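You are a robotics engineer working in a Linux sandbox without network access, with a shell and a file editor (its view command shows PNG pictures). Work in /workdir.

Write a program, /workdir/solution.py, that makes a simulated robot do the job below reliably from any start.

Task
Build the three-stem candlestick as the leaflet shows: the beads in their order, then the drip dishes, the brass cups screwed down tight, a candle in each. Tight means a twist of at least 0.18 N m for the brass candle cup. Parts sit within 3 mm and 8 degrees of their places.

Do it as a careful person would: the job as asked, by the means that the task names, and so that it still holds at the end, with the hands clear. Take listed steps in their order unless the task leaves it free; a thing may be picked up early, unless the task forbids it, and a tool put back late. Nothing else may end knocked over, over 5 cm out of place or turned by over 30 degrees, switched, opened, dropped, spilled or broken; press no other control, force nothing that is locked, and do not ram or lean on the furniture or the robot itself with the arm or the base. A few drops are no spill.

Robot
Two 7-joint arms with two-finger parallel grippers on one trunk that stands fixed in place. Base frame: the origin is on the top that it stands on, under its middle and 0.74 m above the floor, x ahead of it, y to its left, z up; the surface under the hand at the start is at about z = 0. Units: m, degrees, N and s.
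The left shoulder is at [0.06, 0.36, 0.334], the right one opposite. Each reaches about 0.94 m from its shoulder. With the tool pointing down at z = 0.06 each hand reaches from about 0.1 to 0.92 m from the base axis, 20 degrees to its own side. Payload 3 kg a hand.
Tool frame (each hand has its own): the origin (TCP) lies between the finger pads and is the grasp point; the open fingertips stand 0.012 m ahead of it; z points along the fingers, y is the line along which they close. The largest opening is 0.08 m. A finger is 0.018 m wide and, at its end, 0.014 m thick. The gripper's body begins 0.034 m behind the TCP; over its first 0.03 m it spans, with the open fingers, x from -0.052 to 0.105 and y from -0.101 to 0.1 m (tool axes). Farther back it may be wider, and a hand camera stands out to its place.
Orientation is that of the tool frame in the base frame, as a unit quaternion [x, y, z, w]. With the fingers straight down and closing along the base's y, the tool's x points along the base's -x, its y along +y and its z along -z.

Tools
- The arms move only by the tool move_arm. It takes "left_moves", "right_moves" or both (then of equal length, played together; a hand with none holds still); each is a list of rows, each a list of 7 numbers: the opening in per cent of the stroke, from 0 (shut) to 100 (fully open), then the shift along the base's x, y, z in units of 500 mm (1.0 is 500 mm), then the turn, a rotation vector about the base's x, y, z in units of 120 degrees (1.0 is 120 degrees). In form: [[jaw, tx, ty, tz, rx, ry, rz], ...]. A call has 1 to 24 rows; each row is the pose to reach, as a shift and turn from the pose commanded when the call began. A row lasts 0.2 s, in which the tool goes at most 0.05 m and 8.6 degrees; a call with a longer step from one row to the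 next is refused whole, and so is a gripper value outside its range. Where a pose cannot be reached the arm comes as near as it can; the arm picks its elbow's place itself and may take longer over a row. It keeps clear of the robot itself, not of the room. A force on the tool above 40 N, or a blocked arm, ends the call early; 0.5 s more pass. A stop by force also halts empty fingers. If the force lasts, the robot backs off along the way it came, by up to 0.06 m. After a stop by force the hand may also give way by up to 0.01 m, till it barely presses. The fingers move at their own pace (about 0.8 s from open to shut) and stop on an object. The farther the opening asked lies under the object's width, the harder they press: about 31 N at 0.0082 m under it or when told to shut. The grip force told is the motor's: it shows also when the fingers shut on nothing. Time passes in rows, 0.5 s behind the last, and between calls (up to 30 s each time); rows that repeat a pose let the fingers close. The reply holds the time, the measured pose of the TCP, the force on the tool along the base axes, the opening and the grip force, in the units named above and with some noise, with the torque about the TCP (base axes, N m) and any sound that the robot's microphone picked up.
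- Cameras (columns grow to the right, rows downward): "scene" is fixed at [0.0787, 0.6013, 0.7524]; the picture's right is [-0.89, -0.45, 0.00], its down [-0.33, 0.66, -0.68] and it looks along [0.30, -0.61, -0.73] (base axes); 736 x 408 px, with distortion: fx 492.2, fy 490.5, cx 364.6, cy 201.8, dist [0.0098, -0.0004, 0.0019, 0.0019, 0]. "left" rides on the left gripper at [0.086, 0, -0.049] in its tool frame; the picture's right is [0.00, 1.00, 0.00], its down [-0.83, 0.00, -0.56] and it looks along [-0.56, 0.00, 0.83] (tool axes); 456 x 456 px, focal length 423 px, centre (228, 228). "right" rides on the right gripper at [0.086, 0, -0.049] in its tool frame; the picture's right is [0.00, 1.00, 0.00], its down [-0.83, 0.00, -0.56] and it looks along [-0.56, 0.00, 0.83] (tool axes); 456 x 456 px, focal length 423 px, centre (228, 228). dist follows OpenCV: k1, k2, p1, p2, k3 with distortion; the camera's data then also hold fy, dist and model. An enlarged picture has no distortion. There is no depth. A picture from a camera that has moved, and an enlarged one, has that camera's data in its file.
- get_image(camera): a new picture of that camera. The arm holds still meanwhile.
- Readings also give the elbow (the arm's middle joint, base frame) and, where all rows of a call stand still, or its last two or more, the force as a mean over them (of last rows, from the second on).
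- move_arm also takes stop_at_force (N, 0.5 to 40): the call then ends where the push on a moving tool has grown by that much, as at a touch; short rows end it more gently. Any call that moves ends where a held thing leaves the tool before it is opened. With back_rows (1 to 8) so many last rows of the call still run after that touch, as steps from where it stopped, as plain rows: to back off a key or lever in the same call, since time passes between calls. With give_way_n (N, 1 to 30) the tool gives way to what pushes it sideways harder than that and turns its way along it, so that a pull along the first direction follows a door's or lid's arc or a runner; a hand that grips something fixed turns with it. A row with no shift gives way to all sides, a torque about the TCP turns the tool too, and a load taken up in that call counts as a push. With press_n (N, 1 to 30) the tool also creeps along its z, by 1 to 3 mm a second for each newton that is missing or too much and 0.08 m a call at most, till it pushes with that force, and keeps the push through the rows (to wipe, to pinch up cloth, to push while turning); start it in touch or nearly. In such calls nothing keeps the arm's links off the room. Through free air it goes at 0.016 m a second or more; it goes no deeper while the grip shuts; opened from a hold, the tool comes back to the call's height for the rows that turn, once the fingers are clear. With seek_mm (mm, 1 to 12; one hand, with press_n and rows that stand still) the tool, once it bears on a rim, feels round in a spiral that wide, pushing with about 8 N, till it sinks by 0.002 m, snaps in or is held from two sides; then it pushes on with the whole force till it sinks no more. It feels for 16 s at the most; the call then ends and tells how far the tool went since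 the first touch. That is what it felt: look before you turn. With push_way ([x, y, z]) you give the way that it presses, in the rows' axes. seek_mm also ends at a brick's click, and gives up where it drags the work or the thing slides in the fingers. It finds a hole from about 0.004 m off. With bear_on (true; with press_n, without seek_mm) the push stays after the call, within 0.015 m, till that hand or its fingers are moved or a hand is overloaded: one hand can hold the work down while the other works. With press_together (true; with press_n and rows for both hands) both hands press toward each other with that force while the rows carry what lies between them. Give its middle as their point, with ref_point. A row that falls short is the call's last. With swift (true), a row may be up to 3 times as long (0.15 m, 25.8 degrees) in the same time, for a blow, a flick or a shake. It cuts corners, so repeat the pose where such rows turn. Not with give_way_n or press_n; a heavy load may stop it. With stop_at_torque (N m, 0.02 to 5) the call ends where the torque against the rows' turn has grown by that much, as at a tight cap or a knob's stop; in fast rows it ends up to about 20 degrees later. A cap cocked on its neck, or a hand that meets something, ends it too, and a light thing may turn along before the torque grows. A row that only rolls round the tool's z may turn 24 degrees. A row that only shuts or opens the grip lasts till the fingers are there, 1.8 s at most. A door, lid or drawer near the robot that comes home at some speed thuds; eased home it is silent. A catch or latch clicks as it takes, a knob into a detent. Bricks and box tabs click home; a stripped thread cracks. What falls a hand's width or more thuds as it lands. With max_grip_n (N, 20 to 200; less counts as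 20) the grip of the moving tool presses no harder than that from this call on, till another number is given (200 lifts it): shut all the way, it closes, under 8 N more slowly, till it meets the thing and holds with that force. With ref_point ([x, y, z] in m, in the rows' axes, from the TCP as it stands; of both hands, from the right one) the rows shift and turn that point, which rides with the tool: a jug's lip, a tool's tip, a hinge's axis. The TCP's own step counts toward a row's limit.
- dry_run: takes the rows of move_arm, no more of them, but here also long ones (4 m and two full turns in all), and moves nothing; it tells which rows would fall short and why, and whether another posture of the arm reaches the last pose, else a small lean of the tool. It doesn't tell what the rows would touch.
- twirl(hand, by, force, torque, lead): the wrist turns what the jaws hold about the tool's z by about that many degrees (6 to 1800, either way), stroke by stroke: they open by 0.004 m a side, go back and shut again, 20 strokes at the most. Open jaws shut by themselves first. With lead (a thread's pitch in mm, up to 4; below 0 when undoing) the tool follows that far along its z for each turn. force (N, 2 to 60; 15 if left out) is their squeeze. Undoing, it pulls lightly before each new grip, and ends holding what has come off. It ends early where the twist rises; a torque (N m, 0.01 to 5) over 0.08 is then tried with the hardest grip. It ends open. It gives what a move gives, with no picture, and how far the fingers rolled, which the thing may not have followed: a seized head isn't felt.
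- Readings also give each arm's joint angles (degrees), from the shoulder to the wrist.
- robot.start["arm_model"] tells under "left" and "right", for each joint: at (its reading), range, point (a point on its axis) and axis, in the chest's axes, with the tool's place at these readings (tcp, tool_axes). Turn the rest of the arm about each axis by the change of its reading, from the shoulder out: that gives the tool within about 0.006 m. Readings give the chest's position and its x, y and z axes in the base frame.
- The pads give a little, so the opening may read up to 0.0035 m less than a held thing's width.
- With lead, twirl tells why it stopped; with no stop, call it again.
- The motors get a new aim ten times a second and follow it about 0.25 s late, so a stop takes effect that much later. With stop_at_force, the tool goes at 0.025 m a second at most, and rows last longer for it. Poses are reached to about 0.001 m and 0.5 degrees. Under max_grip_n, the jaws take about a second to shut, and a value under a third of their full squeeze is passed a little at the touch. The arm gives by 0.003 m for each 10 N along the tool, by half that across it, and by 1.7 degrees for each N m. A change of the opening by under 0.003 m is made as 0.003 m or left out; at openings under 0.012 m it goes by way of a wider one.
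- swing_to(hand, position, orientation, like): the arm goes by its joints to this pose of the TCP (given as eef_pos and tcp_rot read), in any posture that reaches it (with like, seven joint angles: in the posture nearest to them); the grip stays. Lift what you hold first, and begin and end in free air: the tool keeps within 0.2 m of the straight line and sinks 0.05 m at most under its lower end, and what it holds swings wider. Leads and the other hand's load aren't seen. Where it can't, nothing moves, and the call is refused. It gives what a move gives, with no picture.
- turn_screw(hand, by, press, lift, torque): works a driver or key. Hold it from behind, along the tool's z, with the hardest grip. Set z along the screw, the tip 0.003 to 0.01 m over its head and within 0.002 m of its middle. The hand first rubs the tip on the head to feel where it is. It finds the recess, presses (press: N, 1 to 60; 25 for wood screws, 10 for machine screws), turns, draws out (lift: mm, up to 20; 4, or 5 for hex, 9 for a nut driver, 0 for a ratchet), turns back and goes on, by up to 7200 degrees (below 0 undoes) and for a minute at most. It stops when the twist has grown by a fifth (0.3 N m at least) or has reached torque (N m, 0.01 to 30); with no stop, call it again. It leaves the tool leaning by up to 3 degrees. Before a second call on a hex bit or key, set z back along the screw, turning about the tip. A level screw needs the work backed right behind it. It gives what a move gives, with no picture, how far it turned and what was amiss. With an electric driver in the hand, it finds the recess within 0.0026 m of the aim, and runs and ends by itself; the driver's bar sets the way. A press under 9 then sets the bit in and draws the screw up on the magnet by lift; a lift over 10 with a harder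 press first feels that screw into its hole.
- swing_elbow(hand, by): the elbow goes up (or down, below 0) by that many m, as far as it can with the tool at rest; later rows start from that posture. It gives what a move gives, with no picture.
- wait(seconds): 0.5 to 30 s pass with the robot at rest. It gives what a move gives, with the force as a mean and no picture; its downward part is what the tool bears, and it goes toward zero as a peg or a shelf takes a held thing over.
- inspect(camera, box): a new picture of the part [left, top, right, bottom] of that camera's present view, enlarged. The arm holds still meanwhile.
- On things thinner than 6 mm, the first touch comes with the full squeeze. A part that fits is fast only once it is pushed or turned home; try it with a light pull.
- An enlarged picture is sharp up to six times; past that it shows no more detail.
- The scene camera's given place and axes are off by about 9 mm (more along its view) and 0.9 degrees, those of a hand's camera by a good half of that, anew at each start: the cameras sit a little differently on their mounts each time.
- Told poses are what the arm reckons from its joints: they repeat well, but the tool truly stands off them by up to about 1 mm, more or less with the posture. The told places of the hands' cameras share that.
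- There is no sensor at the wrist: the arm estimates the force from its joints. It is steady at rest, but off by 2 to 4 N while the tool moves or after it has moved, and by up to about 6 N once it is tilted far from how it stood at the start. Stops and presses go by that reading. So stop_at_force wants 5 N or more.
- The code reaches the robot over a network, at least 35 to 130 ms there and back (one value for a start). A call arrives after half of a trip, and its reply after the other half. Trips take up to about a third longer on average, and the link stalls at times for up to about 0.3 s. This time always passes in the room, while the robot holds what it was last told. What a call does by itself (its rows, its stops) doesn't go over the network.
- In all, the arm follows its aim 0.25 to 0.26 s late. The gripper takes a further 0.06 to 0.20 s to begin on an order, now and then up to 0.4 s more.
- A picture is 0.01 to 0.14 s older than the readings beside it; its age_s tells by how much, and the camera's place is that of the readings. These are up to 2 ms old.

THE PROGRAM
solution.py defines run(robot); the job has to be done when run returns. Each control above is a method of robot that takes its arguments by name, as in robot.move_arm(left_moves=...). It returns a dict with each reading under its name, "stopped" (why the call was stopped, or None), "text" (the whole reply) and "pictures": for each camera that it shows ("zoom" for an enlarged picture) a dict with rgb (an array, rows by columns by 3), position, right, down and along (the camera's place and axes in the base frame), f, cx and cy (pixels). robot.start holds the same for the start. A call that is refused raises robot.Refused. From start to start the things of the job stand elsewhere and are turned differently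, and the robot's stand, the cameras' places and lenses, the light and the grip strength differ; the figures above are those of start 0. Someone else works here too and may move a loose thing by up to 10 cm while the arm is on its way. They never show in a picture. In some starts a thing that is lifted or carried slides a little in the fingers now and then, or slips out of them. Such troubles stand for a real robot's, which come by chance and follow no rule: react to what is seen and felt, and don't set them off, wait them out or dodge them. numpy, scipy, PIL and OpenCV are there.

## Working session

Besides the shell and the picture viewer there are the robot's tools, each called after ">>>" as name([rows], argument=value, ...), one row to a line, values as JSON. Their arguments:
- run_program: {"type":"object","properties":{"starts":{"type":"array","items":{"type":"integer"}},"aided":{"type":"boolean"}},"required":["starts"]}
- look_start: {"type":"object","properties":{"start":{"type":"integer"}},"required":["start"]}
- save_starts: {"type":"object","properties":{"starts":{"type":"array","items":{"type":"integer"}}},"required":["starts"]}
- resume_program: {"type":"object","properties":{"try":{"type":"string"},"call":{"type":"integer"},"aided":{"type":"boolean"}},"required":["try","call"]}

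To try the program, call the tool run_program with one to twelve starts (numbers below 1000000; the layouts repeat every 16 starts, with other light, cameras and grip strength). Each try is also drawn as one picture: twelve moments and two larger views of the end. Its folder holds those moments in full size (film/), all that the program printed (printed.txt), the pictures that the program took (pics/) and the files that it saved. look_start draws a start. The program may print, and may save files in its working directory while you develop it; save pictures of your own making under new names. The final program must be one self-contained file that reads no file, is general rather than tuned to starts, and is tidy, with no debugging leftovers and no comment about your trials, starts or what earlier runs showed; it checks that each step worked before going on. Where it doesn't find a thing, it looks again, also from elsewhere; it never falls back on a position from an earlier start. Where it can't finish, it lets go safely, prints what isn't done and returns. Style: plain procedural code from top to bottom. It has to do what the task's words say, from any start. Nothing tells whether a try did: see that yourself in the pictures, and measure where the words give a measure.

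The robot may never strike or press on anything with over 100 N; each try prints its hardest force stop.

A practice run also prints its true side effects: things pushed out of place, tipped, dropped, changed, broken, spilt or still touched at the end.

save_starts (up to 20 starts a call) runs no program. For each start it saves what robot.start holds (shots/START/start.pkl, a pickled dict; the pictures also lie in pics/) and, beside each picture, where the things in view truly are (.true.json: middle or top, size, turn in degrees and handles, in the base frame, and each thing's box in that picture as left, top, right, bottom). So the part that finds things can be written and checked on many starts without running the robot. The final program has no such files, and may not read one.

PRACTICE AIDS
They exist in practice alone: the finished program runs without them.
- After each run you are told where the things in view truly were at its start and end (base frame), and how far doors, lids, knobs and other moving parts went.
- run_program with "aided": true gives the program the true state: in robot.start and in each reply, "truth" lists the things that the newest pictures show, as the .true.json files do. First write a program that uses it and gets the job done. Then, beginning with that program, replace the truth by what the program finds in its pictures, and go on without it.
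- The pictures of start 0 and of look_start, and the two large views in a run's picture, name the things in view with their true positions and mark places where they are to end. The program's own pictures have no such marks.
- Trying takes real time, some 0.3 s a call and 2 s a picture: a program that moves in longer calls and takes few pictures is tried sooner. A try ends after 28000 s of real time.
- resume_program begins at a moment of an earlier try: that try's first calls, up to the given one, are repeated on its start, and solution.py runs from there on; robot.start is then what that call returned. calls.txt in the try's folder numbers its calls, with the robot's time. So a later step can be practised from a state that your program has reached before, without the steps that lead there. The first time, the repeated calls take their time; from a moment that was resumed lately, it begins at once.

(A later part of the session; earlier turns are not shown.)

View /workdir/view/sc0.png

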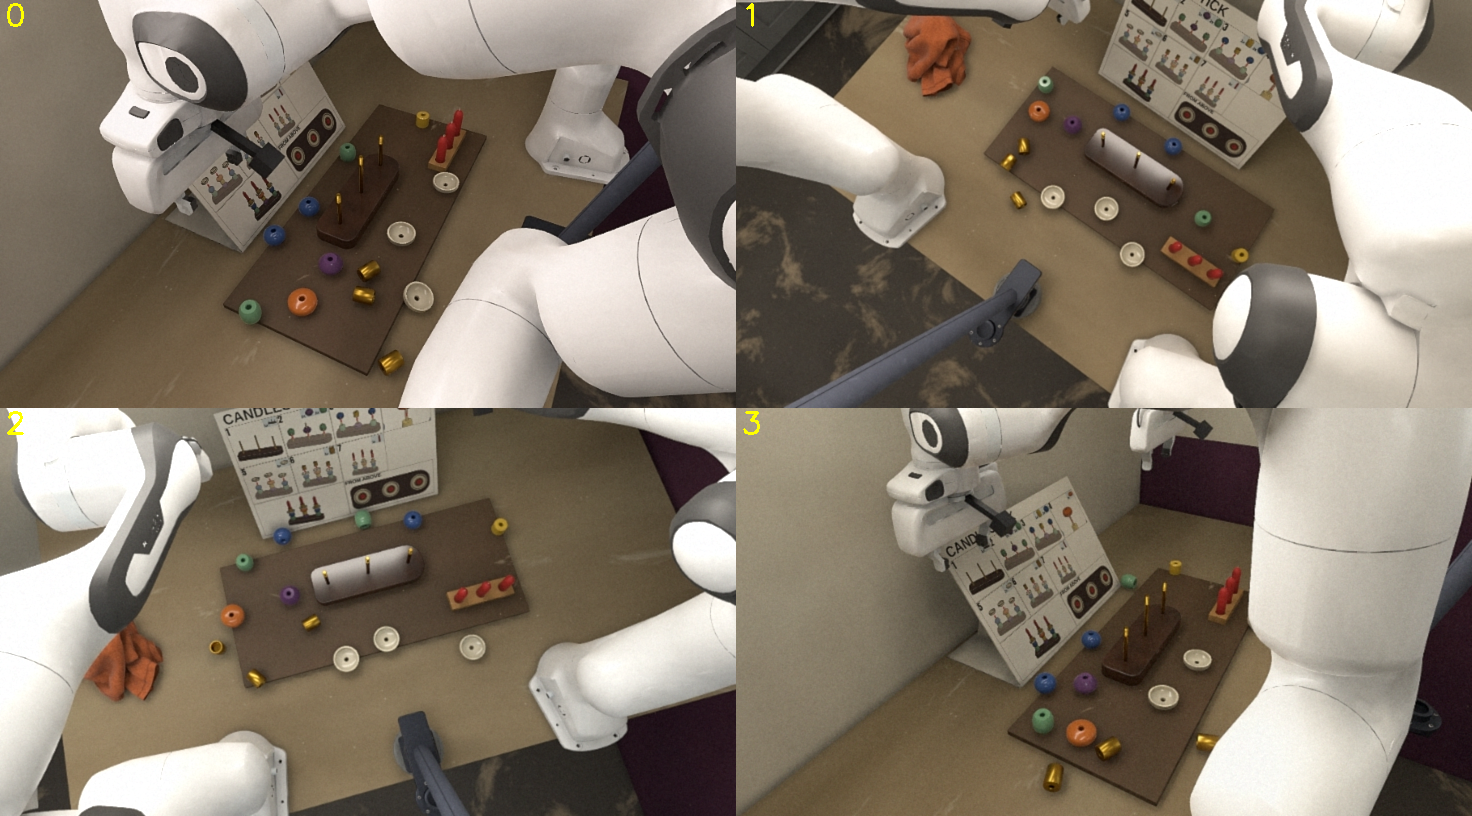

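View /workdir/view/sc1.png

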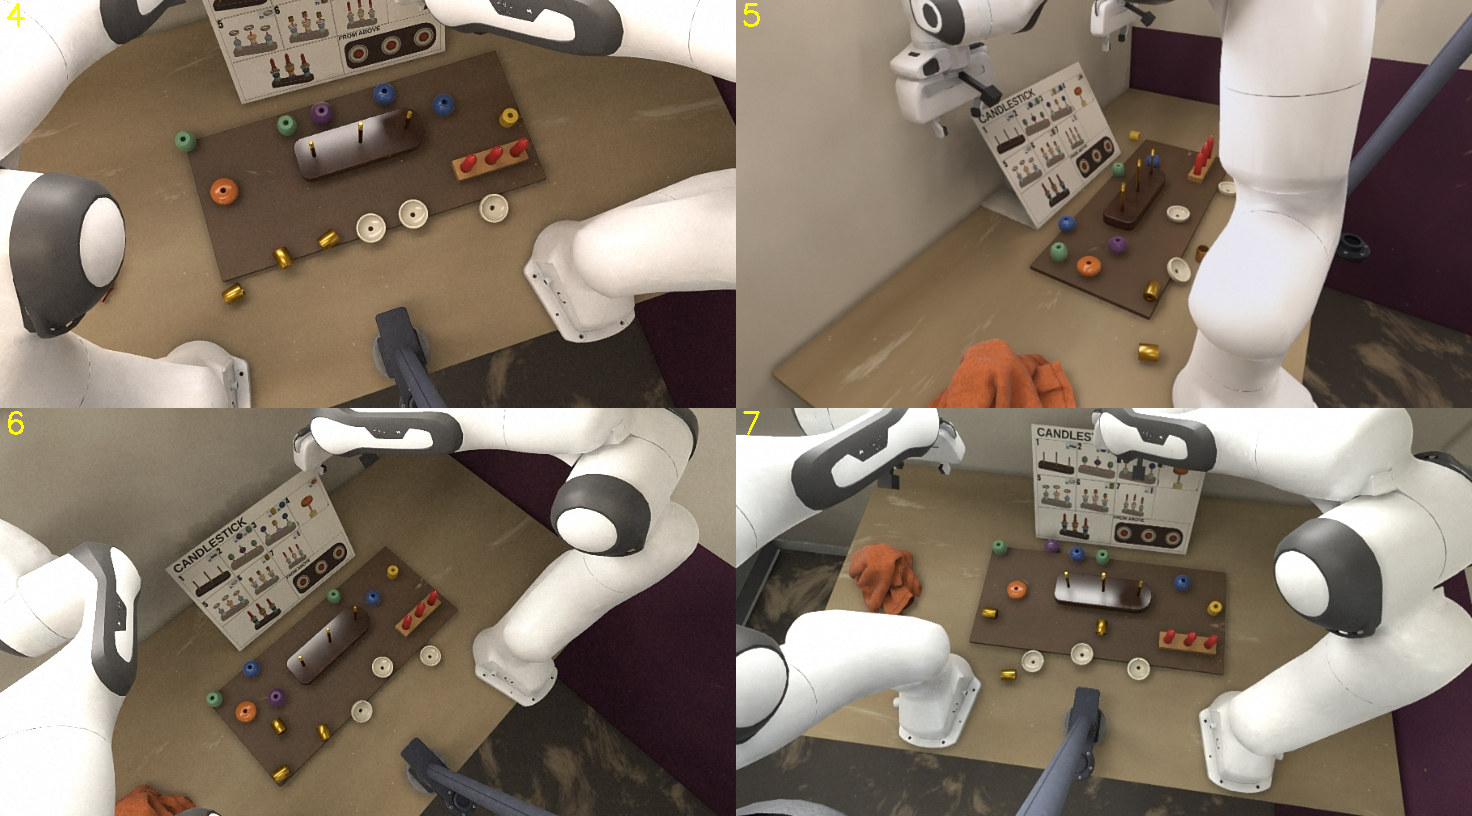

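View /workdir/view/sc2.png

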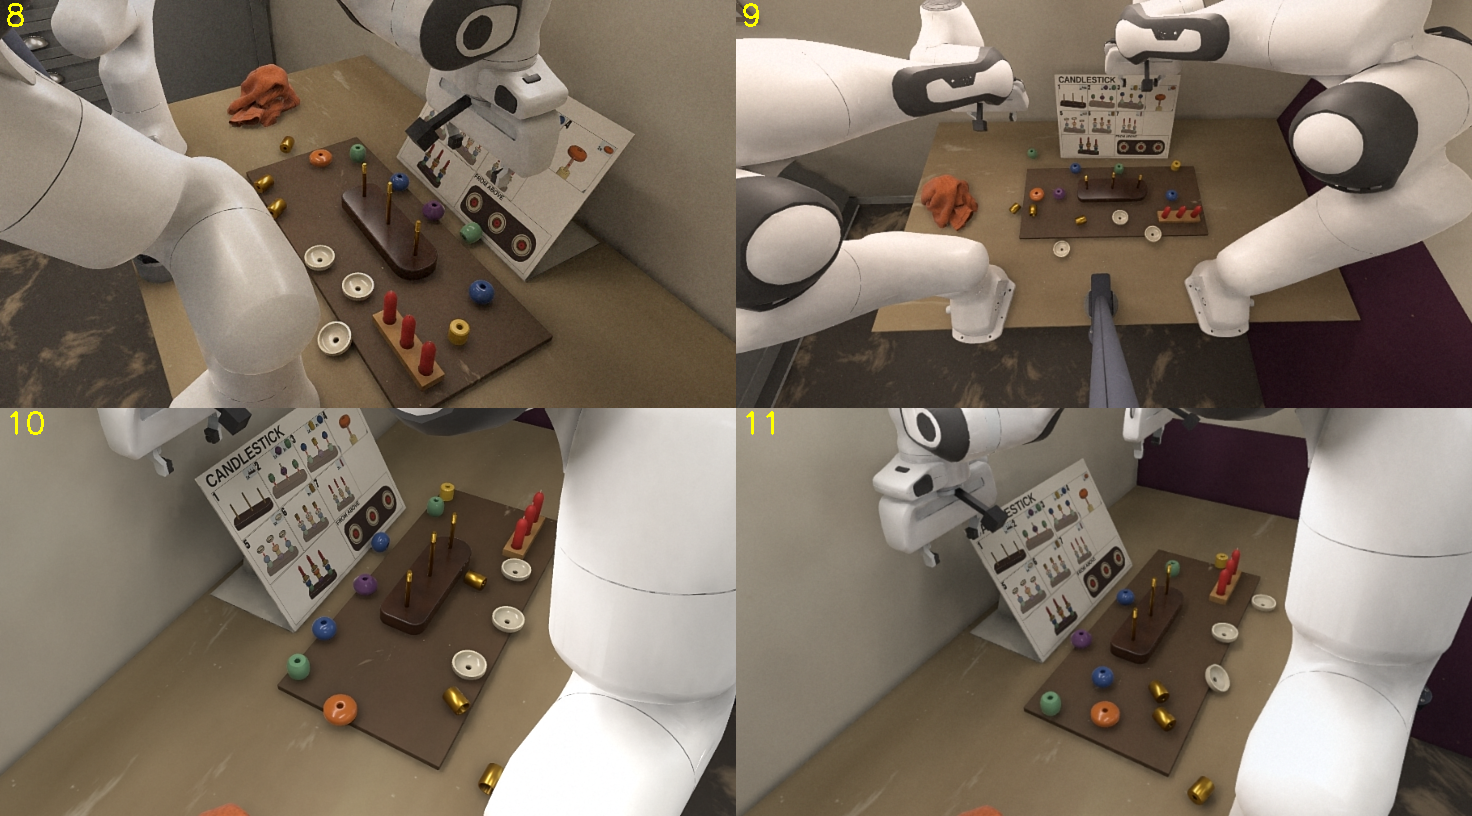

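View /workdir/view/sc3.png

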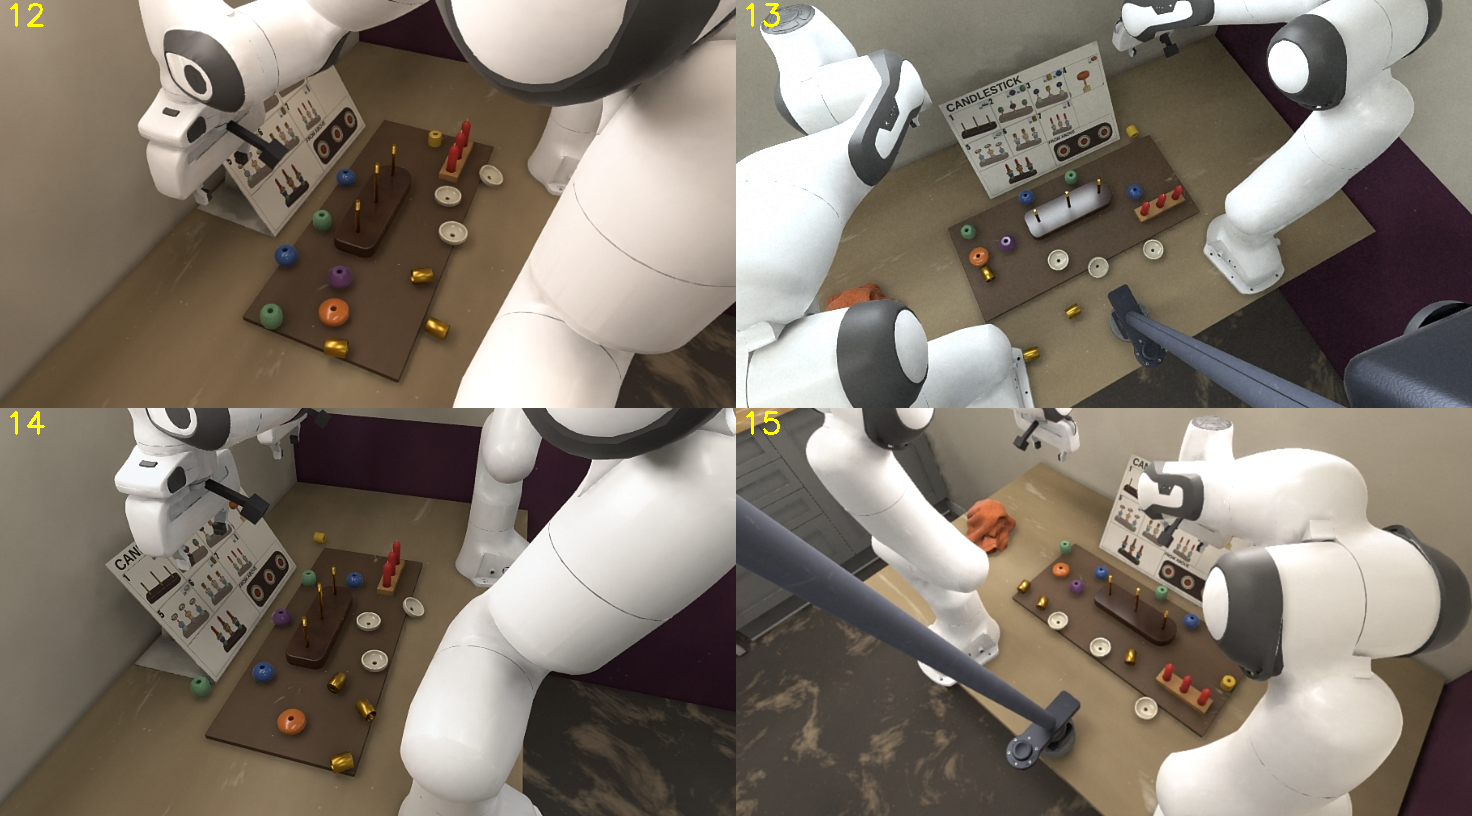

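```bash
cd /workdir; python3 -c "
import json,pickle
for i in range(16):
    s=pickle.load(open(f'shots/{i}/start.pkl','rb'))
    t=json.load(open(f'shots/{i}/pics/000_scene.true.json'))
    print('--',i,s['left_eef_pos'],s['right_eef_pos'],s['pictures']['scene']['position'],s['chest position'],[k for k in t if k!='things'], len(t['things']))
    for o in sorted(t['things'],key=lambda o:o['name']):
        print('   ',o['name'].ljust(22),o['centre'],o['size'],o['yaw'],o['tilt'],{k:v for k,v in o.items() if k not in('name','centre','size','yaw','tilt','box','foot_top_z')} or '')
"
```

```text
-- 0 [0.4348, 0.305, 0.3362] [0.576, -0.0411, 0.3233] [0.0787 0.6013 0.7524] [-0.0002, -0.0, 0.3339] ['time_s'] 16
    blue round bead        [0.467, 0.07, 0.028] [0.042, 0.042, 0.032] 14.0 0 
    blue round bead        [0.489, 0.162, 0.028] [0.042, 0.042, 0.032] 164.0 0 
    brass candle cup       [0.293, 0.155, 0.026] [0.028, 0.028, 0.034] 0.0 90 
    brass candle cup       [0.278, 0.204, 0.026] [0.028, 0.028, 0.034] -4.0 90 
    brass candle cup       [0.189, 0.288, 0.014] [0.028, 0.028, 0.034] 58.0 90 
    drip dish              [0.275, 0.049, 0.02] [0.054, 0.054, 0.016] 88.0 0 
    drip dish              [0.196, 0.159, 0.012] [0.054, 0.054, 0.016] -102.0 19 
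    drip dish              [0.246, -0.119, 0.02] [0.054, 0.054, 0.016] -80.0 0 
    green barrel bead      [0.434, 0.318, 0.029] [0.036, 0.036, 0.034] -92.0 0 
    green barrel bead      [0.472, -0.106, 0.029] [0.036, 0.036, 0.034] -157.0 0 
    orange disc bead       [0.368, 0.26, 0.023] [0.05, 0.05, 0.022] -157.0 0 
    purple spindle bead    [0.361, 0.172, 0.028] [0.044, 0.044, 0.032] 43.0 0 
    red candle             [0.28, -0.175, 0.053] [0.02, 0.02, 0.082] -90.0 0 
    red candle             [0.28, -0.225, 0.053] [0.02, 0.02, 0.082] -90.0 0 
    red candle             [0.28, -0.275, 0.053] [0.02, 0.02, 0.082] -90.0 0 
    yellow drum bead       [0.367, -0.29, 0.027] [0.03, 0.03, 0.03] -1.0 0 
-- 1 [0.4781, 0.2451, 0.2828] [0.6257, -0.2111, 0.3108] [ 0.1091 -0.1394  0.993 ] [-0.0001, 0.0, 0.334] ['time_s'] 16
    blue round bead        [0.483, -0.094, 0.028] [0.042, 0.042, 0.032] -102.0 0 
    blue round bead        [0.485, 0.054, 0.028] [0.042, 0.042, 0.032] -79.0 0 
    brass candle cup       [0.171, 0.13, 0.014] [0.028, 0.028, 0.034] 68.0 90 
    brass candle cup       [0.281, 0.195, 0.026] [0.028, 0.028, 0.034] -138.0 90 
    brass candle cup       [0.23, 0.202, 0.026] [0.028, 0.028, 0.034] 178.0 90 
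    drip dish              [0.222, 0.067, 0.02] [0.054, 0.054, 0.016] -174.0 0 
    drip dish              [0.27, -0.05, 0.02] [0.054, 0.054, 0.016] -90.0 0 
    drip dish              [0.217, -0.157, 0.02] [0.054, 0.054, 0.016] 162.0 0 
    green barrel bead      [0.438, 0.246, 0.029] [0.036, 0.036, 0.034] 26.0 0 
    green barrel bead      [0.376, -0.243, 0.029] [0.036, 0.036, 0.034] 7.0 0 
    orange disc bead       [0.375, 0.22, 0.023] [0.05, 0.05, 0.022] -90.0 0 
    purple spindle bead    [0.392, 0.132, 0.028] [0.044, 0.044, 0.032] -95.0 0 
    red candle             [0.28, -0.225, 0.053] [0.02, 0.02, 0.082] -90.0 0 
    red candle             [0.28, -0.275, 0.053] [0.02, 0.02, 0.082] -90.0 0 
    red candle             [0.28, -0.325, 0.053] [0.02, 0.02, 0.082] -90.0 0 
    yellow drum bead       [0.352, -0.355, 0.027] [0.03, 0.03, 0.03] 81.0 0 
-- 2 [0.5001, 0.3066, 0.3525] [0.6054, -0.2281, 0.2884] [0.0782 0.0694 1.0423] [0.0, 0.0001, 0.3341] ['time_s'] 16
    blue round bead        [0.483, -0.131, 0.028] [0.042, 0.042, 0.032] -158.0 0 
    blue round bead        [0.527, 0.164, 0.02] [0.042, 0.042, 0.032] -55.0 115 
    brass candle cup       [0.313, 0.147, 0.026] [0.028, 0.028, 0.034] 32.0 90 
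    brass candle cup       [0.314, 0.356, 0.017] [0.028, 0.028, 0.034] 92.0 0 
    brass candle cup       [0.227, 0.288, 0.026] [0.028, 0.028, 0.034] -6.0 90 
    drip dish              [0.217, 0.094, 0.02] [0.054, 0.054, 0.016] 36.0 0 
    drip dish              [0.236, 0.0, 0.02] [0.054, 0.054, 0.016] -113.0 0 
    drip dish              [0.172, -0.174, 0.008] [0.054, 0.054, 0.016] 127.0 0 
    green barrel bead      [0.485, 0.258, 0.029] [0.036, 0.036, 0.034] 21.0 0 
    green barrel bead      [0.518, -0.024, 0.018] [0.036, 0.036, 0.034] 90.0 90 
    orange disc bead       [0.374, 0.31, 0.023] [0.05, 0.05, 0.022] -173.0 0 
    purple spindle bead    [0.385, 0.178, 0.028] [0.044, 0.044, 0.032] -118.0 0 
    red candle             [0.28, -0.175, 0.053] [0.02, 0.02, 0.082] -90.0 0 
    red candle             [0.28, -0.225, 0.053] [0.02, 0.02, 0.082] -90.0 0 
    red candle             [0.28, -0.275, 0.053] [0.02, 0.02, 0.082] -90.0 0 
    yellow drum bead       [0.415, -0.313, 0.027] [0.03, 0.03, 0.03] -163.0 0 
-- 3 [0.6103, 0.1855, 0.2907] [0.4745, -0.2676, 0.3375] [0.0751 0.6833 0.655 ] [-0.0, 0.0002, 0.334] ['time_s'] 16
    blue round bead        [0.484, 0.002, 0.028] [0.042, 0.042, 0.032] -46.0 0 
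    blue round bead        [0.493, 0.156, 0.028] [0.042, 0.042, 0.032] 3.0 0 
    brass candle cup       [0.186, 0.129, 0.014] [0.028, 0.028, 0.034] -161.0 90 
    brass candle cup       [0.371, 0.31, 0.014] [0.028, 0.028, 0.034] -156.0 90 
    brass candle cup       [0.319, 0.229, 0.026] [0.028, 0.028, 0.034] 26.0 90 
    drip dish              [0.288, 0.078, 0.02] [0.054, 0.054, 0.016] -23.0 0 
    drip dish              [0.27, -0.05, 0.02] [0.054, 0.054, 0.016] -90.0 0 
    drip dish              [0.197, -0.245, 0.013] [0.054, 0.054, 0.016] -167.0 22 
    green barrel bead      [0.442, 0.235, 0.029] [0.036, 0.036, 0.034] -147.0 0 
    green barrel bead      [0.526, -0.258, 0.018] [0.036, 0.036, 0.034] -92.0 90 
    orange disc bead       [0.375, 0.22, 0.023] [0.05, 0.05, 0.022] -90.0 0 
    purple spindle bead    [0.427, 0.12, 0.028] [0.044, 0.044, 0.032] 109.0 0 
    red candle             [0.28, -0.225, 0.053] [0.02, 0.02, 0.082] -90.0 0 
    red candle             [0.28, -0.275, 0.053] [0.02, 0.02, 0.082] -90.0 0 
    red candle             [0.28, -0.325, 0.053] [0.02, 0.02, 0.082] -90.0 0 
    yellow drum bead       [0.445, -0.365, 0.027] [0.03, 0.03, 0.03] 75.0 0 
-- 4 [0.6623, 0.1618, 0.2778] [0.4978, -0.2327, 0.2719] [0.0955 0.0451 1.0239] [0.0001, 0.0001, 0.3339] ['time_s'] 16
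    blue round bead        [0.411, -0.227, 0.028] [0.042, 0.042, 0.032] -78.0 0 
    blue round bead        [0.467, -0.125, 0.028] [0.042, 0.042, 0.032] -16.0 0 
    brass candle cup       [0.228, 0.062, 0.026] [0.028, 0.028, 0.034] -5.0 90 
    brass candle cup       [0.221, 0.15, 0.026] [0.028, 0.028, 0.034] -3.0 90 
    brass candle cup       [0.188, 0.255, 0.014] [0.028, 0.028, 0.034] 104.0 90 
    drip dish              [0.225, -0.019, 0.02] [0.054, 0.054, 0.016] 131.0 0 
    drip dish              [0.226, -0.102, 0.02] [0.054, 0.054, 0.016] 76.0 0 
    drip dish              [0.193, -0.251, 0.011] [0.054, 0.054, 0.016] -69.0 14 
    green barrel bead      [0.49, 0.263, 0.029] [0.036, 0.036, 0.034] 140.0 0 
    green barrel bead      [0.462, 0.072, 0.029] [0.036, 0.036, 0.034] -5.0 0 
    orange disc bead       [0.375, 0.22, 0.023] [0.05, 0.05, 0.022] -90.0 0 
    purple spindle bead    [0.466, 0.001, 0.028] [0.044, 0.044, 0.032] 169.0 0 
    red candle             [0.28, -0.225, 0.053] [0.02, 0.02, 0.082] -90.0 0 
    red candle             [0.28, -0.275, 0.053] [0.02, 0.02, 0.082] -90.0 0 
    red candle             [0.28, -0.325, 0.053] [0.02, 0.02, 0.082] -90.0 0 
    yellow drum bead       [0.348, -0.338, 0.027] [0.03, 0.03, 0.03] -5.0 0 
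-- 5 [0.646, 0.2341, 0.3053] [0.5705, -0.2749, 0.3354] [0.0825 0.7255 0.6449] [-0.0, -0.0, 0.3339] ['time_s'] 16
    blue round bead        [0.414, -0.227, 0.028] [0.042, 0.042, 0.032] 9.0 0 
    blue round bead        [0.487, 0.13, 0.028] [0.042, 0.042, 0.032] -123.0 0 
    brass candle cup       [0.176, 0.066, 0.017] [0.028, 0.028, 0.034] 169.0 0 
    brass candle cup       [0.188, 0.34, 0.014] [0.028, 0.028, 0.034] -68.0 90 
    brass candle cup       [0.232, 0.222, 0.026] [0.028, 0.028, 0.034] 82.0 90 
    drip dish              [0.207, 0.137, 0.016] [0.054, 0.054, 0.016] -64.0 33 
    drip dish              [0.188, -0.218, 0.008] [0.054, 0.054, 0.016] 129.0 0 
    drip dish              [0.268, -0.035, 0.02] [0.054, 0.054, 0.016] -111.0 0 
    green barrel bead      [0.45, 0.22, 0.029] [0.036, 0.036, 0.034] -90.0 0 
    green barrel bead      [0.481, -0.134, 0.029] [0.036, 0.036, 0.034] 65.0 0 
    orange disc bead       [0.375, 0.22, 0.023] [0.05, 0.05, 0.022] -90.0 0 
    purple spindle bead    [0.348, 0.138, 0.028] [0.044, 0.044, 0.032] 23.0 0 
    red candle             [0.28, -0.225, 0.053] [0.02, 0.02, 0.082] -90.0 0 
    red candle             [0.28, -0.275, 0.053] [0.02, 0.02, 0.082] -90.0 0 
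    red candle             [0.28, -0.325, 0.053] [0.02, 0.02, 0.082] -90.0 0 
    yellow drum bead       [0.534, -0.366, 0.015] [0.03, 0.03, 0.03] -86.0 90 
-- 6 [0.6265, 0.2684, 0.3477] [0.5935, -0.2907, 0.3637] [0.0956 0.1382 1.0815] [-0.0002, 0.0, 0.3339] ['time_s'] 16
    blue round bead        [0.399, -0.221, 0.028] [0.042, 0.042, 0.032] 125.0 0 
    blue round bead        [0.476, 0.139, 0.028] [0.042, 0.042, 0.032] -126.0 0 
    brass candle cup       [0.232, 0.114, 0.026] [0.028, 0.028, 0.034] 144.0 90 
    brass candle cup       [0.319, 0.182, 0.026] [0.028, 0.028, 0.034] -157.0 90 
    brass candle cup       [0.234, 0.246, 0.026] [0.028, 0.028, 0.034] 4.0 90 
    drip dish              [0.206, 0.013, 0.016] [0.054, 0.054, 0.016] -42.0 32 
    drip dish              [0.246, -0.102, 0.02] [0.054, 0.054, 0.016] 38.0 0 
    drip dish              [0.181, -0.216, 0.008] [0.054, 0.054, 0.016] 84.0 0 
    green barrel bead      [0.479, 0.252, 0.029] [0.036, 0.036, 0.034] 103.0 0 
    green barrel bead      [0.476, -0.147, 0.029] [0.036, 0.036, 0.034] -93.0 0 
    orange disc bead       [0.402, 0.216, 0.023] [0.05, 0.05, 0.022] -66.0 0 
    purple spindle bead    [0.375, 0.14, 0.028] [0.044, 0.044, 0.032] -90.0 0 
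    red candle             [0.28, -0.225, 0.053] [0.02, 0.02, 0.082] -90.0 0 
    red candle             [0.28, -0.275, 0.053] [0.02, 0.02, 0.082] -90.0 0 
    red candle             [0.28, -0.325, 0.053] [0.02, 0.02, 0.082] -90.0 0 
    yellow drum bead       [0.416, -0.316, 0.027] [0.03, 0.03, 0.03] -171.0 0 
-- 7 [0.4211, 0.3727, 0.3543] [0.5486, -0.05, 0.2891] [-0.077  -0.0403  0.9946] [-0.0, -0.0, 0.3339] ['time_s'] 16
    blue round bead        [0.391, -0.202, 0.028] [0.042, 0.042, 0.032] 101.0 0 
    blue round bead        [0.44, 0.084, 0.028] [0.042, 0.042, 0.032] 36.0 0 
    brass candle cup       [0.242, -0.008, 0.026] [0.028, 0.028, 0.034] 8.0 90 
    brass candle cup       [0.095, 0.201, 0.014] [0.028, 0.028, 0.034] 10.0 90 
    brass candle cup       [0.243, 0.279, 0.026] [0.028, 0.028, 0.034] -15.0 90 
    drip dish              [0.167, 0.031, 0.02] [0.054, 0.054, 0.016] 55.0 0 
    drip dish              [0.136, 0.15, 0.008] [0.054, 0.054, 0.016] 1.0 0 
    drip dish              [0.153, -0.111, 0.015] [0.054, 0.054, 0.016] -68.0 27 
    green barrel bead      [0.431, 0.295, 0.029] [0.036, 0.036, 0.034] -178.0 0 
    green barrel bead      [0.438, 0.015, 0.029] [0.036, 0.036, 0.034] -61.0 0 
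    orange disc bead       [0.316, 0.225, 0.023] [0.05, 0.05, 0.022] -19.0 0 
    purple spindle bead    [0.46, 0.158, 0.019] [0.044, 0.044, 0.032] 20.0 51 
    red candle             [0.23, -0.175, 0.053] [0.02, 0.02, 0.082] -90.0 0 
    red candle             [0.23, -0.225, 0.053] [0.02, 0.02, 0.082] -90.0 0 
    red candle             [0.23, -0.275, 0.053] [0.02, 0.02, 0.082] -90.0 0 
    yellow drum bead       [0.33, -0.288, 0.027] [0.03, 0.03, 0.03] -94.0 0 
-- 8 [0.5863, -0.0201, 0.309] [0.4017, -0.3259, 0.3052] [ 0.0023 -0.7317  0.7139] [-0.0001, -0.0001, 0.334] ['time_s'] 16
    blue round bead        [0.442, -0.355, 0.028] [0.042, 0.042, 0.032] -86.0 0 
    blue round bead        [0.48, -0.043, 0.028] [0.042, 0.042, 0.032] -72.0 0 
    brass candle cup       [0.224, 0.01, 0.026] [0.028, 0.028, 0.034] -93.0 90 
    brass candle cup       [0.231, 0.095, 0.026] [0.028, 0.028, 0.034] -118.0 90 
    brass candle cup       [0.335, 0.219, 0.014] [0.028, 0.028, 0.034] 140.0 90 
    drip dish              [0.193, -0.306, 0.011] [0.054, 0.054, 0.016] 180.0 14 
    drip dish              [0.242, -0.149, 0.02] [0.054, 0.054, 0.016] 140.0 0 
    drip dish              [0.27, -0.24, 0.02] [0.054, 0.054, 0.016] -90.0 0 
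    green barrel bead      [0.452, 0.087, 0.029] [0.036, 0.036, 0.034] -143.0 0 
    green barrel bead      [0.522, -0.23, 0.019] [0.036, 0.036, 0.034] -87.0 74 
    orange disc bead       [0.375, 0.12, 0.023] [0.05, 0.05, 0.022] -90.0 0 
    purple spindle bead    [0.49, -0.151, 0.028] [0.044, 0.044, 0.032] -69.0 0 
    red candle             [0.28, -0.325, 0.053] [0.02, 0.02, 0.082] -90.0 0 
    red candle             [0.28, -0.375, 0.053] [0.02, 0.02, 0.082] -90.0 0 
    red candle             [0.28, -0.425, 0.053] [0.02, 0.02, 0.082] -90.0 0 
    yellow drum bead       [0.361, -0.398, 0.027] [0.03, 0.03, 0.03] 47.0 0 
-- 9 [0.4624, 0.2814, 0.3182] [0.5588, -0.1218, 0.3461] [-0.0917 -0.0011  0.8813] [-0.0002, 0.0001, 0.3339] ['time_s'] 16
    blue round bead        [0.359, -0.261, 0.028] [0.042, 0.042, 0.032] -163.0 0 
    blue round bead        [0.482, 0.084, 0.028] [0.042, 0.042, 0.032] -154.0 0 
    brass candle cup       [0.27, 0.062, 0.026] [0.028, 0.028, 0.034] -63.0 90 
    brass candle cup       [0.326, 0.295, 0.014] [0.028, 0.028, 0.034] -37.0 90 
    brass candle cup       [0.311, 0.228, 0.026] [0.028, 0.028, 0.034] 3.0 90 
    drip dish              [0.217, -0.179, 0.02] [0.054, 0.054, 0.016] -76.0 0 
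    drip dish              [0.175, 0.125, 0.008] [0.054, 0.054, 0.016] 11.0 0 
    drip dish              [0.279, -0.073, 0.02] [0.054, 0.054, 0.016] -103.0 0 
    green barrel bead      [0.56, 0.254, 0.017] [0.036, 0.036, 0.034] 179.0 180 
    green barrel bead      [0.475, -0.079, 0.029] [0.036, 0.036, 0.034] -76.0 0 
    orange disc bead       [0.375, 0.22, 0.023] [0.05, 0.05, 0.022] -90.0 0 
    purple spindle bead    [0.375, 0.14, 0.028] [0.044, 0.044, 0.032] -90.0 0 
    red candle             [0.28, -0.225, 0.053] [0.02, 0.02, 0.082] -90.0 0 
    red candle             [0.28, -0.275, 0.053] [0.02, 0.02, 0.082] -90.0 0 
    red candle             [0.28, -0.325, 0.053] [0.02, 0.02, 0.082] -90.0 0 
    yellow drum bead       [0.487, -0.295, 0.027] [0.03, 0.03, 0.03] -114.0 0 
-- 10 [0.6497, 0.1903, 0.3408] [0.5303, -0.2809, 0.3051] [0.1224 0.6373 0.7165] [-0.0, 0.0001, 0.3339] ['time_s'] 16
    blue round bead        [0.521, -0.111, 0.02] [0.042, 0.042, 0.032] 96.0 82 
    blue round bead        [0.487, 0.144, 0.028] [0.042, 0.042, 0.032] -62.0 0 
    brass candle cup       [0.313, -0.096, 0.026] [0.028, 0.028, 0.034] 173.0 90 
    brass candle cup       [0.237, 0.166, 0.026] [0.028, 0.028, 0.034] -27.0 90 
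    brass candle cup       [0.145, 0.251, 0.014] [0.028, 0.028, 0.034] -3.0 90 
    drip dish              [0.247, 0.091, 0.02] [0.054, 0.054, 0.016] -45.0 0 
    drip dish              [0.228, -0.035, 0.02] [0.054, 0.054, 0.016] 0.0 0 
    drip dish              [0.259, -0.164, 0.02] [0.054, 0.054, 0.016] 31.0 0 
    green barrel bead      [0.477, 0.234, 0.029] [0.036, 0.036, 0.034] 75.0 0 
    green barrel bead      [0.472, -0.264, 0.029] [0.036, 0.036, 0.034] -113.0 0 
    orange disc bead       [0.38, 0.265, 0.023] [0.05, 0.05, 0.022] 76.0 0 
    purple spindle bead    [0.481, 0.017, 0.028] [0.044, 0.044, 0.032] -55.0 0 
    red candle             [0.28, -0.225, 0.053] [0.02, 0.02, 0.082] -90.0 0 
    red candle             [0.28, -0.275, 0.053] [0.02, 0.02, 0.082] -90.0 0 
    red candle             [0.28, -0.325, 0.053] [0.02, 0.02, 0.082] -90.0 0 
    yellow drum bead       [0.475, -0.329, 0.027] [0.03, 0.03, 0.03] 147.0 0 
-- 11 [0.6224, 0.2365, 0.2953] [0.5167, -0.2856, 0.3178] [0.106  0.6883 0.6745] [0.0, 0.0001, 0.334] ['time_s'] 16
    blue round bead        [0.469, -0.101, 0.028] [0.042, 0.042, 0.032] -121.0 0 
    blue round bead        [0.397, 0.149, 0.028] [0.042, 0.042, 0.032] 117.0 0 
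    brass candle cup       [0.291, 0.13, 0.026] [0.028, 0.028, 0.034] 137.0 90 
    brass candle cup       [0.259, 0.184, 0.026] [0.028, 0.028, 0.034] 169.0 90 
    brass candle cup       [0.162, 0.275, 0.014] [0.028, 0.028, 0.034] -17.0 90 
    drip dish              [0.209, 0.04, 0.017] [0.054, 0.054, 0.016] 40.0 37 
    drip dish              [0.232, -0.095, 0.02] [0.054, 0.054, 0.016] -12.0 0 
    drip dish              [0.184, -0.26, 0.008] [0.054, 0.054, 0.016] 91.0 0 
    green barrel bead      [0.447, 0.251, 0.029] [0.036, 0.036, 0.034] 31.0 0 
    green barrel bead      [0.417, -0.268, 0.029] [0.036, 0.036, 0.034] 49.0 0 
    orange disc bead       [0.354, 0.221, 0.023] [0.05, 0.05, 0.022] -168.0 0 
    purple spindle bead    [0.486, 0.075, 0.028] [0.044, 0.044, 0.032] -176.0 0 
    red candle             [0.28, -0.225, 0.053] [0.02, 0.02, 0.082] -90.0 0 
    red candle             [0.28, -0.275, 0.053] [0.02, 0.02, 0.082] -90.0 0 
    red candle             [0.28, -0.325, 0.053] [0.02, 0.02, 0.082] -90.0 0 
    yellow drum bead       [0.32, -0.368, 0.027] [0.03, 0.03, 0.03] 178.0 0 
-- 12 [0.5207, 0.2056, 0.2654] [0.5963, -0.1894, 0.3036] [0.1229 0.6031 0.7116] [-0.0001, -0.0001, 0.3339] ['time_s'] 16
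    blue round bead        [0.48, -0.108, 0.028] [0.042, 0.042, 0.032] -116.0 0 
    blue round bead        [0.487, 0.135, 0.028] [0.042, 0.042, 0.032] -62.0 0 
    brass candle cup       [0.244, 0.079, 0.026] [0.028, 0.028, 0.034] -111.0 90 
    brass candle cup       [0.188, 0.162, 0.014] [0.028, 0.028, 0.034] 174.0 90 
    brass candle cup       [0.321, 0.266, 0.026] [0.028, 0.028, 0.034] -60.0 90 
    drip dish              [0.262, -0.144, 0.02] [0.054, 0.054, 0.016] -155.0 0 
    drip dish              [0.223, -0.047, 0.02] [0.054, 0.054, 0.016] -172.0 0 
    drip dish              [0.197, -0.254, 0.013] [0.054, 0.054, 0.016] 76.0 22 
    green barrel bead      [0.442, 0.259, 0.029] [0.036, 0.036, 0.034] -62.0 0 
    green barrel bead      [0.466, 0.03, 0.029] [0.036, 0.036, 0.034] -3.0 0 
    orange disc bead       [0.354, 0.207, 0.023] [0.05, 0.05, 0.022] -96.0 0 
    purple spindle bead    [0.375, 0.14, 0.028] [0.044, 0.044, 0.032] -90.0 0 
    red candle             [0.28, -0.225, 0.053] [0.02, 0.02, 0.082] -90.0 0 
    red candle             [0.28, -0.275, 0.053] [0.02, 0.02, 0.082] -90.0 0 
    red candle             [0.28, -0.325, 0.053] [0.02, 0.02, 0.082] -90.0 0 
    yellow drum bead       [0.347, -0.321, 0.027] [0.03, 0.03, 0.03] -9.0 0 
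-- 13 [0.5268, 0.2798, 0.364] [0.573, -0.3601, 0.2404] [-0.0429  0.1178  1.0564] [0.0001, -0.0001, 0.3341] ['time_s'] 16
    blue round bead        [0.296, -0.183, 0.028] [0.042, 0.042, 0.032] 147.0 0 
    blue round bead        [0.421, 0.092, 0.028] [0.042, 0.042, 0.032] -64.0 0 
    brass candle cup       [0.087, 0.114, 0.014] [0.028, 0.028, 0.034] 3.0 90 
    brass candle cup       [0.044, 0.248, 0.014] [0.028, 0.028, 0.034] 168.0 90 
    brass candle cup       [0.271, 0.267, 0.026] [0.028, 0.028, 0.034] -160.0 90 
    drip dish              [0.22, 0.09, 0.02] [0.054, 0.054, 0.016] -90.0 0 
    drip dish              [0.158, 0.006, 0.017] [0.054, 0.054, 0.016] 106.0 34 
    drip dish              [0.131, -0.147, 0.008] [0.054, 0.054, 0.016] 140.0 0 
    green barrel bead      [0.4, 0.27, 0.029] [0.036, 0.036, 0.034] -90.0 0 
    green barrel bead      [0.417, -0.045, 0.029] [0.036, 0.036, 0.034] 64.0 0 
    orange disc bead       [0.325, 0.27, 0.023] [0.05, 0.05, 0.022] -90.0 0 
    purple spindle bead    [0.325, 0.19, 0.028] [0.044, 0.044, 0.032] -90.0 0 
    red candle             [0.23, -0.175, 0.053] [0.02, 0.02, 0.082] -90.0 0 
    red candle             [0.23, -0.225, 0.053] [0.02, 0.02, 0.082] -90.0 0 
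    red candle             [0.23, -0.275, 0.053] [0.02, 0.02, 0.082] -90.0 0 
    yellow drum bead       [0.475, -0.278, 0.015] [0.03, 0.03, 0.03] -91.0 90 
-- 14 [0.4657, 0.2197, 0.3593] [0.5466, -0.2569, 0.3194] [0.0848 0.7082 0.7142] [-0.0001, 0.0001, 0.3341] ['time_s'] 16
    blue round bead        [0.362, -0.173, 0.028] [0.042, 0.042, 0.032] -179.0 0 
    blue round bead        [0.449, 0.168, 0.028] [0.042, 0.042, 0.032] -179.0 0 
    brass candle cup       [0.3, 0.153, 0.026] [0.028, 0.028, 0.034] 4.0 90 
    brass candle cup       [0.229, 0.2, 0.026] [0.028, 0.028, 0.034] 11.0 90 
    brass candle cup       [0.239, 0.313, 0.026] [0.028, 0.028, 0.034] -84.0 90 
    drip dish              [0.245, 0.075, 0.02] [0.054, 0.054, 0.016] -162.0 0 
    drip dish              [0.289, -0.038, 0.02] [0.054, 0.054, 0.016] -126.0 0 
    drip dish              [0.204, -0.12, 0.015] [0.054, 0.054, 0.016] -165.0 29 
    green barrel bead      [0.556, 0.228, 0.017] [0.036, 0.036, 0.034] -51.0 180 
    green barrel bead      [0.474, -0.147, 0.029] [0.036, 0.036, 0.034] 75.0 0 
    orange disc bead       [0.351, 0.259, 0.023] [0.05, 0.05, 0.022] 28.0 0 
    purple spindle bead    [0.481, 0.006, 0.028] [0.044, 0.044, 0.032] 162.0 0 
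    red candle             [0.28, -0.175, 0.053] [0.02, 0.02, 0.082] -90.0 0 
    red candle             [0.28, -0.225, 0.053] [0.02, 0.02, 0.082] -90.0 0 
    red candle             [0.28, -0.275, 0.053] [0.02, 0.02, 0.082] -90.0 0 
    yellow drum bead       [0.523, -0.357, 0.015] [0.03, 0.03, 0.03] 87.0 90 
-- 15 [0.5191, 0.4651, 0.2947] [0.4851, 0.0057, 0.2748] [-0.1407 -0.2652  0.9391] [-0.0001, -0.0002, 0.334] ['time_s'] 16
    blue round bead        [0.463, -0.083, 0.028] [0.042, 0.042, 0.032] -85.0 0 
    blue round bead        [0.441, 0.217, 0.028] [0.042, 0.042, 0.032] -160.0 0 
    brass candle cup       [0.269, -0.021, 0.026] [0.028, 0.028, 0.034] -148.0 90 
    brass candle cup       [0.25, 0.277, 0.026] [0.028, 0.028, 0.034] -155.0 90 
    brass candle cup       [0.258, 0.36, 0.026] [0.028, 0.028, 0.034] -168.0 90 
    drip dish              [0.234, 0.202, 0.02] [0.054, 0.054, 0.016] 110.0 0 
    drip dish              [0.243, 0.059, 0.02] [0.054, 0.054, 0.016] 42.0 0 
    drip dish              [0.188, -0.129, 0.008] [0.054, 0.054, 0.016] -132.0 0 
    green barrel bead      [0.449, 0.369, 0.029] [0.036, 0.036, 0.034] 109.0 0 
    green barrel bead      [0.491, 0.034, 0.029] [0.036, 0.036, 0.034] -71.0 0 
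    orange disc bead       [0.375, 0.32, 0.023] [0.05, 0.05, 0.022] -90.0 0 
    purple spindle bead    [0.354, 0.239, 0.028] [0.044, 0.044, 0.032] 168.0 0 
    red candle             [0.28, -0.125, 0.053] [0.02, 0.02, 0.082] -90.0 0 
    red candle             [0.28, -0.175, 0.053] [0.02, 0.02, 0.082] -90.0 0 
    red candle             [0.28, -0.225, 0.053] [0.02, 0.02, 0.082] -90.0 0 
    yellow drum bead       [0.363, -0.25, 0.027] [0.03, 0.03, 0.03] 174.0 0 
```

```bash
cd /workdir; mkdir -p dev; cat > dev/base0.py <<'EOF'
import numpy as np, cv2, pickle, json
from scipy.spatial.transform import Rotation as Rot
S={}
def note(r):
    S['r']=r
    return r
def pose(h):
    r=S['r']; return np.array(r[h+'_eef_pos'],float), Rot.from_quat(r[h+'_tcp_rot']).as_matrix()
DOWN=np.diag([-1.,1,-1])
def rz(a): return Rot.from_euler('z',a,degrees=True).as_matrix()
def ry(a): return Rot.from_euler('y',a,degrees=True).as_matrix()
def ori(yaw,tilt=0):
    # tilt>0: camera side up
    return rz(yaw)@ry(tilt)@DOWN
JAW={'left':100,'right':100}
def go(robot,h,p,R=None,jaw=None,step=0.04,astep=8,hold=1,**kw):
    if jaw is not None: JAW[h]=jaw
    p0,R0=pose(h)
    R=R0 if R is None else R
    d=np.array(p)-p0; w=Rot.from_matrix(R@R0.T).as_rotvec(degrees=True)
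    n=max(1,int(np.ceil(max(np.linalg.norm(d)/step,np.linalg.norm(w)/astep))))
    k=0
    while k<n:
        m=min(22,n-k)
        rows=[[JAW[h],*(d*(i+1)/n/0.5),*(w*(i+1)/n/120)] for i in range(m)]
        k+=m
        if k>=n: rows+= [rows[-1]]*hold
        r=note(robot.move_arm(**{h+'_moves':[[float(x) for x in q] for q in rows]},**kw))
        if r['stopped']: print('STOP',r['stopped']); break
    p1,R1=pose(h)
    print('go',h,np.round(p,4),'err',np.round((p1-p)*1000,1),round(np.degrees(Rot.from_matrix(R@R1.T).magnitude()),2),r[h+'_joint angles'],r[h+'_wrist_force'],r[h+'_grip_width'],list(r.get('pictures',{})))
    return r
CAM=np.array([0.086,0,-0.049]); AL=np.array([-0.56,0,0.83]); AL/=np.linalg.norm(AL)
def viewpose(t,dist,yaw,tilt):
    R=ori(yaw,tilt); c=np.array(t)-R@AL*dist
    return c-R@CAM,R
def proj(pic,p):
    d=np.array(p)-pic['position']; z=d@pic['along']
    return np.array([pic['cx']+pic['f']*(d@pic['right'])/z,pic['cy']+pic['f']*(d@pic['down'])/z])
def zoom(robot,h,pic,p,half):
    u=proj(pic,p); s=half*pic['f']/((np.array(p)-pic['position'])@pic['along'])
    box=[int(max(0,u[0]-s)),int(max(0,u[1]-s)),int(min(456,u[0]+s)),int(min(456,u[1]+s))]
    r=robot.inspect(camera=h,box=box)
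    z=r['pictures']['zoom']
    print('zoom',box,z['rgb'].shape,{k:v for k,v in z.items() if k!='rgb'})
    return r
EOF
cat dev/base0.py > solution.py; cat >> solution.py <<'EOF'
def run(robot):
    note(robot.start)
    print(json.dumps(robot.start['truth'])[:600])
    T=robot.start['truth']
    T=T['things'] if isinstance(T,dict) else T
    r=go(robot,'right',[0.35,-0.45,0.35],ori(0))
    print(r['text'])
    r=go(robot,'left',[0.38,0.0,0.22],ori(0,-25))
    r=robot.get_image(camera='left'); print(r.keys()); print(r['text'])
    robot.inspect(camera='left',box=[0,60,456,400])
    p,R=viewpose([0.375,0,0.06],0.3,0,0)
    go(robot,'left',p,R)
    pic=robot.get_image(camera='left')['pictures']['left']
    zoom(robot,'left',pic,[0.375,0,0.1],0.03)
    zoom(robot,'left',pic,[0.375,0,0.06],0.06)
    seen=set()
    for o in T:
        if o['name'] in seen and 'cup' not in o['name']: continue
        seen.add(o['name'])
        c=o['centre']
        if c[1]<-0.2: continue
        p,R=viewpose(c,0.25,0,0)
        go(robot,'left',p,R)
        pic=robot.get_image(camera='left')['pictures']['left']
        zoom(robot,'left',pic,c,0.035 if 'red' not in o['name'] else 0.06)
EOF
```

```text
(no output)
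```

>>> run_program(starts=[0], aided=true)

```text
start 0: the program ran to its end; ended at 27 s after 35 calls; force stops 0; side effects: none; picture: runs/003_start0/film.png
truly, at the start (base frame, m): green barrel bead middle [0.434, 0.318, 0.029], turned -92.0 degrees; blue round bead middle [0.467, 0.07, 0.028], turned 14.0 degrees; drip dish middle [0.275, 0.049, 0.02], turned 88.0 degrees; purple spindle bead middle [0.361, 0.172, 0.028], turned 43.0 degrees; yellow drum bead middle [0.367, -0.29, 0.027], turned -1.0 degrees; orange disc bead middle [0.368, 0.26, 0.023], turned -157.0 degrees; drip dish middle [0.196, 0.159, 0.012], turned -102.0 degrees; green barrel bead middle [0.472, -0.106, 0.029], turned -157.0 degrees; blue round bead middle [0.489, 0.162, 0.028], turned 164.0 degrees; drip dish middle [0.246, -0.119, 0.02], turned -80.0 degrees; red candle middle [0.28, -0.175, 0.053], turned -90.0 degrees; red candle middle [0.28, -0.225, 0.053], turned -90.0 degrees; red candle middle [0.28, -0.275, 0.053], turned -90.0 degrees; brass candle cup middle [0.293, 0.155, 0.026], turned 0.0 degrees; brass candle cup middle [0.278, 0.204, 0.026], turned -4.0 degrees; brass candle cup middle [0.189, 0.288, 0.014], turned 58.0 degrees
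truly, at the end (base frame, m): green barrel bead middle [0.434, 0.318, 0.029], turned -92.0 degrees; blue round bead middle [0.467, 0.07, 0.028], turned 14.0 degrees; drip dish middle [0.275, 0.049, 0.02], turned 88.0 degrees; purple spindle bead middle [0.361, 0.172, 0.028], turned 43.0 degrees; yellow drum bead middle [0.367, -0.29, 0.027], turned -1.0 degrees; orange disc bead middle [0.368, 0.26, 0.023], turned -157.0 degrees; drip dish middle [0.196, 0.159, 0.012], turned -102.0 degrees; green barrel bead middle [0.472, -0.106, 0.029], turned -157.0 degrees; blue round bead middle [0.489, 0.162, 0.028], turned 164.0 degrees; drip dish middle [0.246, -0.119, 0.02], turned -80.0 degrees; brass candle cup middle [0.293, 0.155, 0.026], turned 0.0 degrees; brass candle cup middle [0.278, 0.204, 0.026], turned -4.0 degrees; brass candle cup middle [0.189, 0.288, 0.014], turned 58.0 degrees; candlestick base middle [0.385, 0.0, 0.076], turned -90.0 degrees; candlestick board middle [0.355, 0.0, 0.014], turned -90.0 degrees; candlestick leaflet middle [0.629, 0.0, 0.133], turned -90.0 degrees
'cy': 231.9, 'age_s': 0.026}
go left [0.3072 0.172  0.1862] err [-0.6 -0.7 -0. ] 0.11 [20.5, -28.7, 21.1, 170.4, 16.4, 37.9, 26.1] [-0.8, -2.4, -0.2] 0.0799 []
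zoom [171, 168, 289, 286] (456, 456, 3) {'position': array([0.2204, 0.17  , 0.2357]), 'right': array([-0.0011,  1.    ,  0.001 ]), 'down': array([8.279e-01, 4.000e-04, 5.609e-01]), 'along': array([ 0.5609,  0.0015, -0.8279]), 'f': 1633.3, 'cx': 220.3, 'cy': 231.9, 'age_s': 0.018}
go left [0.3142 0.26   0.1812] err [0.7 0.  0.3] 0.16 [-19.8, -50.4, 55.4, 173.6, 51.6, 54.2, -13.5] [-1.0, -1.9, 0.3] 0.0799 []
zoom [170, 165, 289, 284] (456, 456, 3) {'position': array([0.2286, 0.2591, 0.2308]), 'right': array([ 1.0e-04,  1.0e+00, -1.5e-03]), 'down': array([8.266e-01, 7.000e-04, 5.628e-01]), 'along': array([ 0.5628, -0.0013, -0.8266]), 'f': 1619.6, 'cx': 222.3, 'cy': 241.4, 'age_s': 0.023}
go left [ 0.2262 -0.175   0.2112] err [-1.  -0.1 -0.5] 0.2 [-35.4, -41.6, 101.6, 120.3, 48.2, 60.4, 41.1] [0.6, -1.0, -0.2] 0.0799 []
zoom [127, 126, 330, 329] (456, 456, 3) {'position': array([ 0.1391, -0.1762,  0.26  ]), 'right': array([-0.0026,  1.    ,  0.0012]), 'down': array([0.8263, 0.0015, 0.5633]), 'along': array([ 0.5633,  0.0024, -0.8263]), 'f': 949.4, 'cx': 226.9, 'cy': 229.1, 'age_s': 0.023}
go left [0.2392 0.155  0.1842] err [ 0.6 -0.1  0.1] 0.16 [7.1, -52.0, 55.6, 173.6, 52.0, 55.8, 13.4] [-0.2, -1.1, 0.0] 0.0799 []
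zoom [171, 166, 289, 285] (456, 456, 3) {'position': array([0.1536, 0.1539, 0.234 ]), 'right': array([-0.0014,  1.    , -0.0015]), 'down': array([0.8281, 0.002 , 0.5605]), 'along': array([ 5.605e-01, -4.000e-04, -8.281e-01]), 'f': 1619.6, 'cx': 220.3, 'cy': 237.6, 'age_s': 0.03}
go left [0.2242 0.204  0.1842] err [  8.4 -24.3   0.6] 0.16 [-10.7, -98.7, 76.0, 173.9, 77.0, 100.1, -4.7] [0.8, -2.3, 0.0] 0.0799 []
zoom [211, 154, 331, 274] (456, 456, 3) {'position': array([0.1464, 0.1788, 0.2344]), 'right': array([ 4.0e-04,  1.0e+00, -1.5e-03]), 'down': array([8.280e-01, 6.000e-04, 5.607e-01]), 'along': array([ 0.5607, -0.0014, -0.828 ]), 'f': 1606.1, 'cx': 64.6, 'cy': 281.2, 'age_s': 0.028}
go left [0.1352 0.288  0.1722] err [  97.2 -107.4   12.6] 0.34 [-10.7, -98.6, 75.9, 173.8, 76.7, 100.2, -4.7] [-0.4, -0.6, 0.5] 0.0799 []
zoom [375, 0, 456, 121] (456, 456, 3) {'position': array([0.1458, 0.1793, 0.2347]), 'right': array([4.0e-04, 1.0e+00, 6.5e-03]), 'down': array([ 0.8303, -0.0039,  0.5573]), 'along': array([ 0.5573,  0.0051, -0.8303]), 'f': 1592.8, 'cx': -403.2, 'cy': 859.2, 'age_s': 0.026}
```

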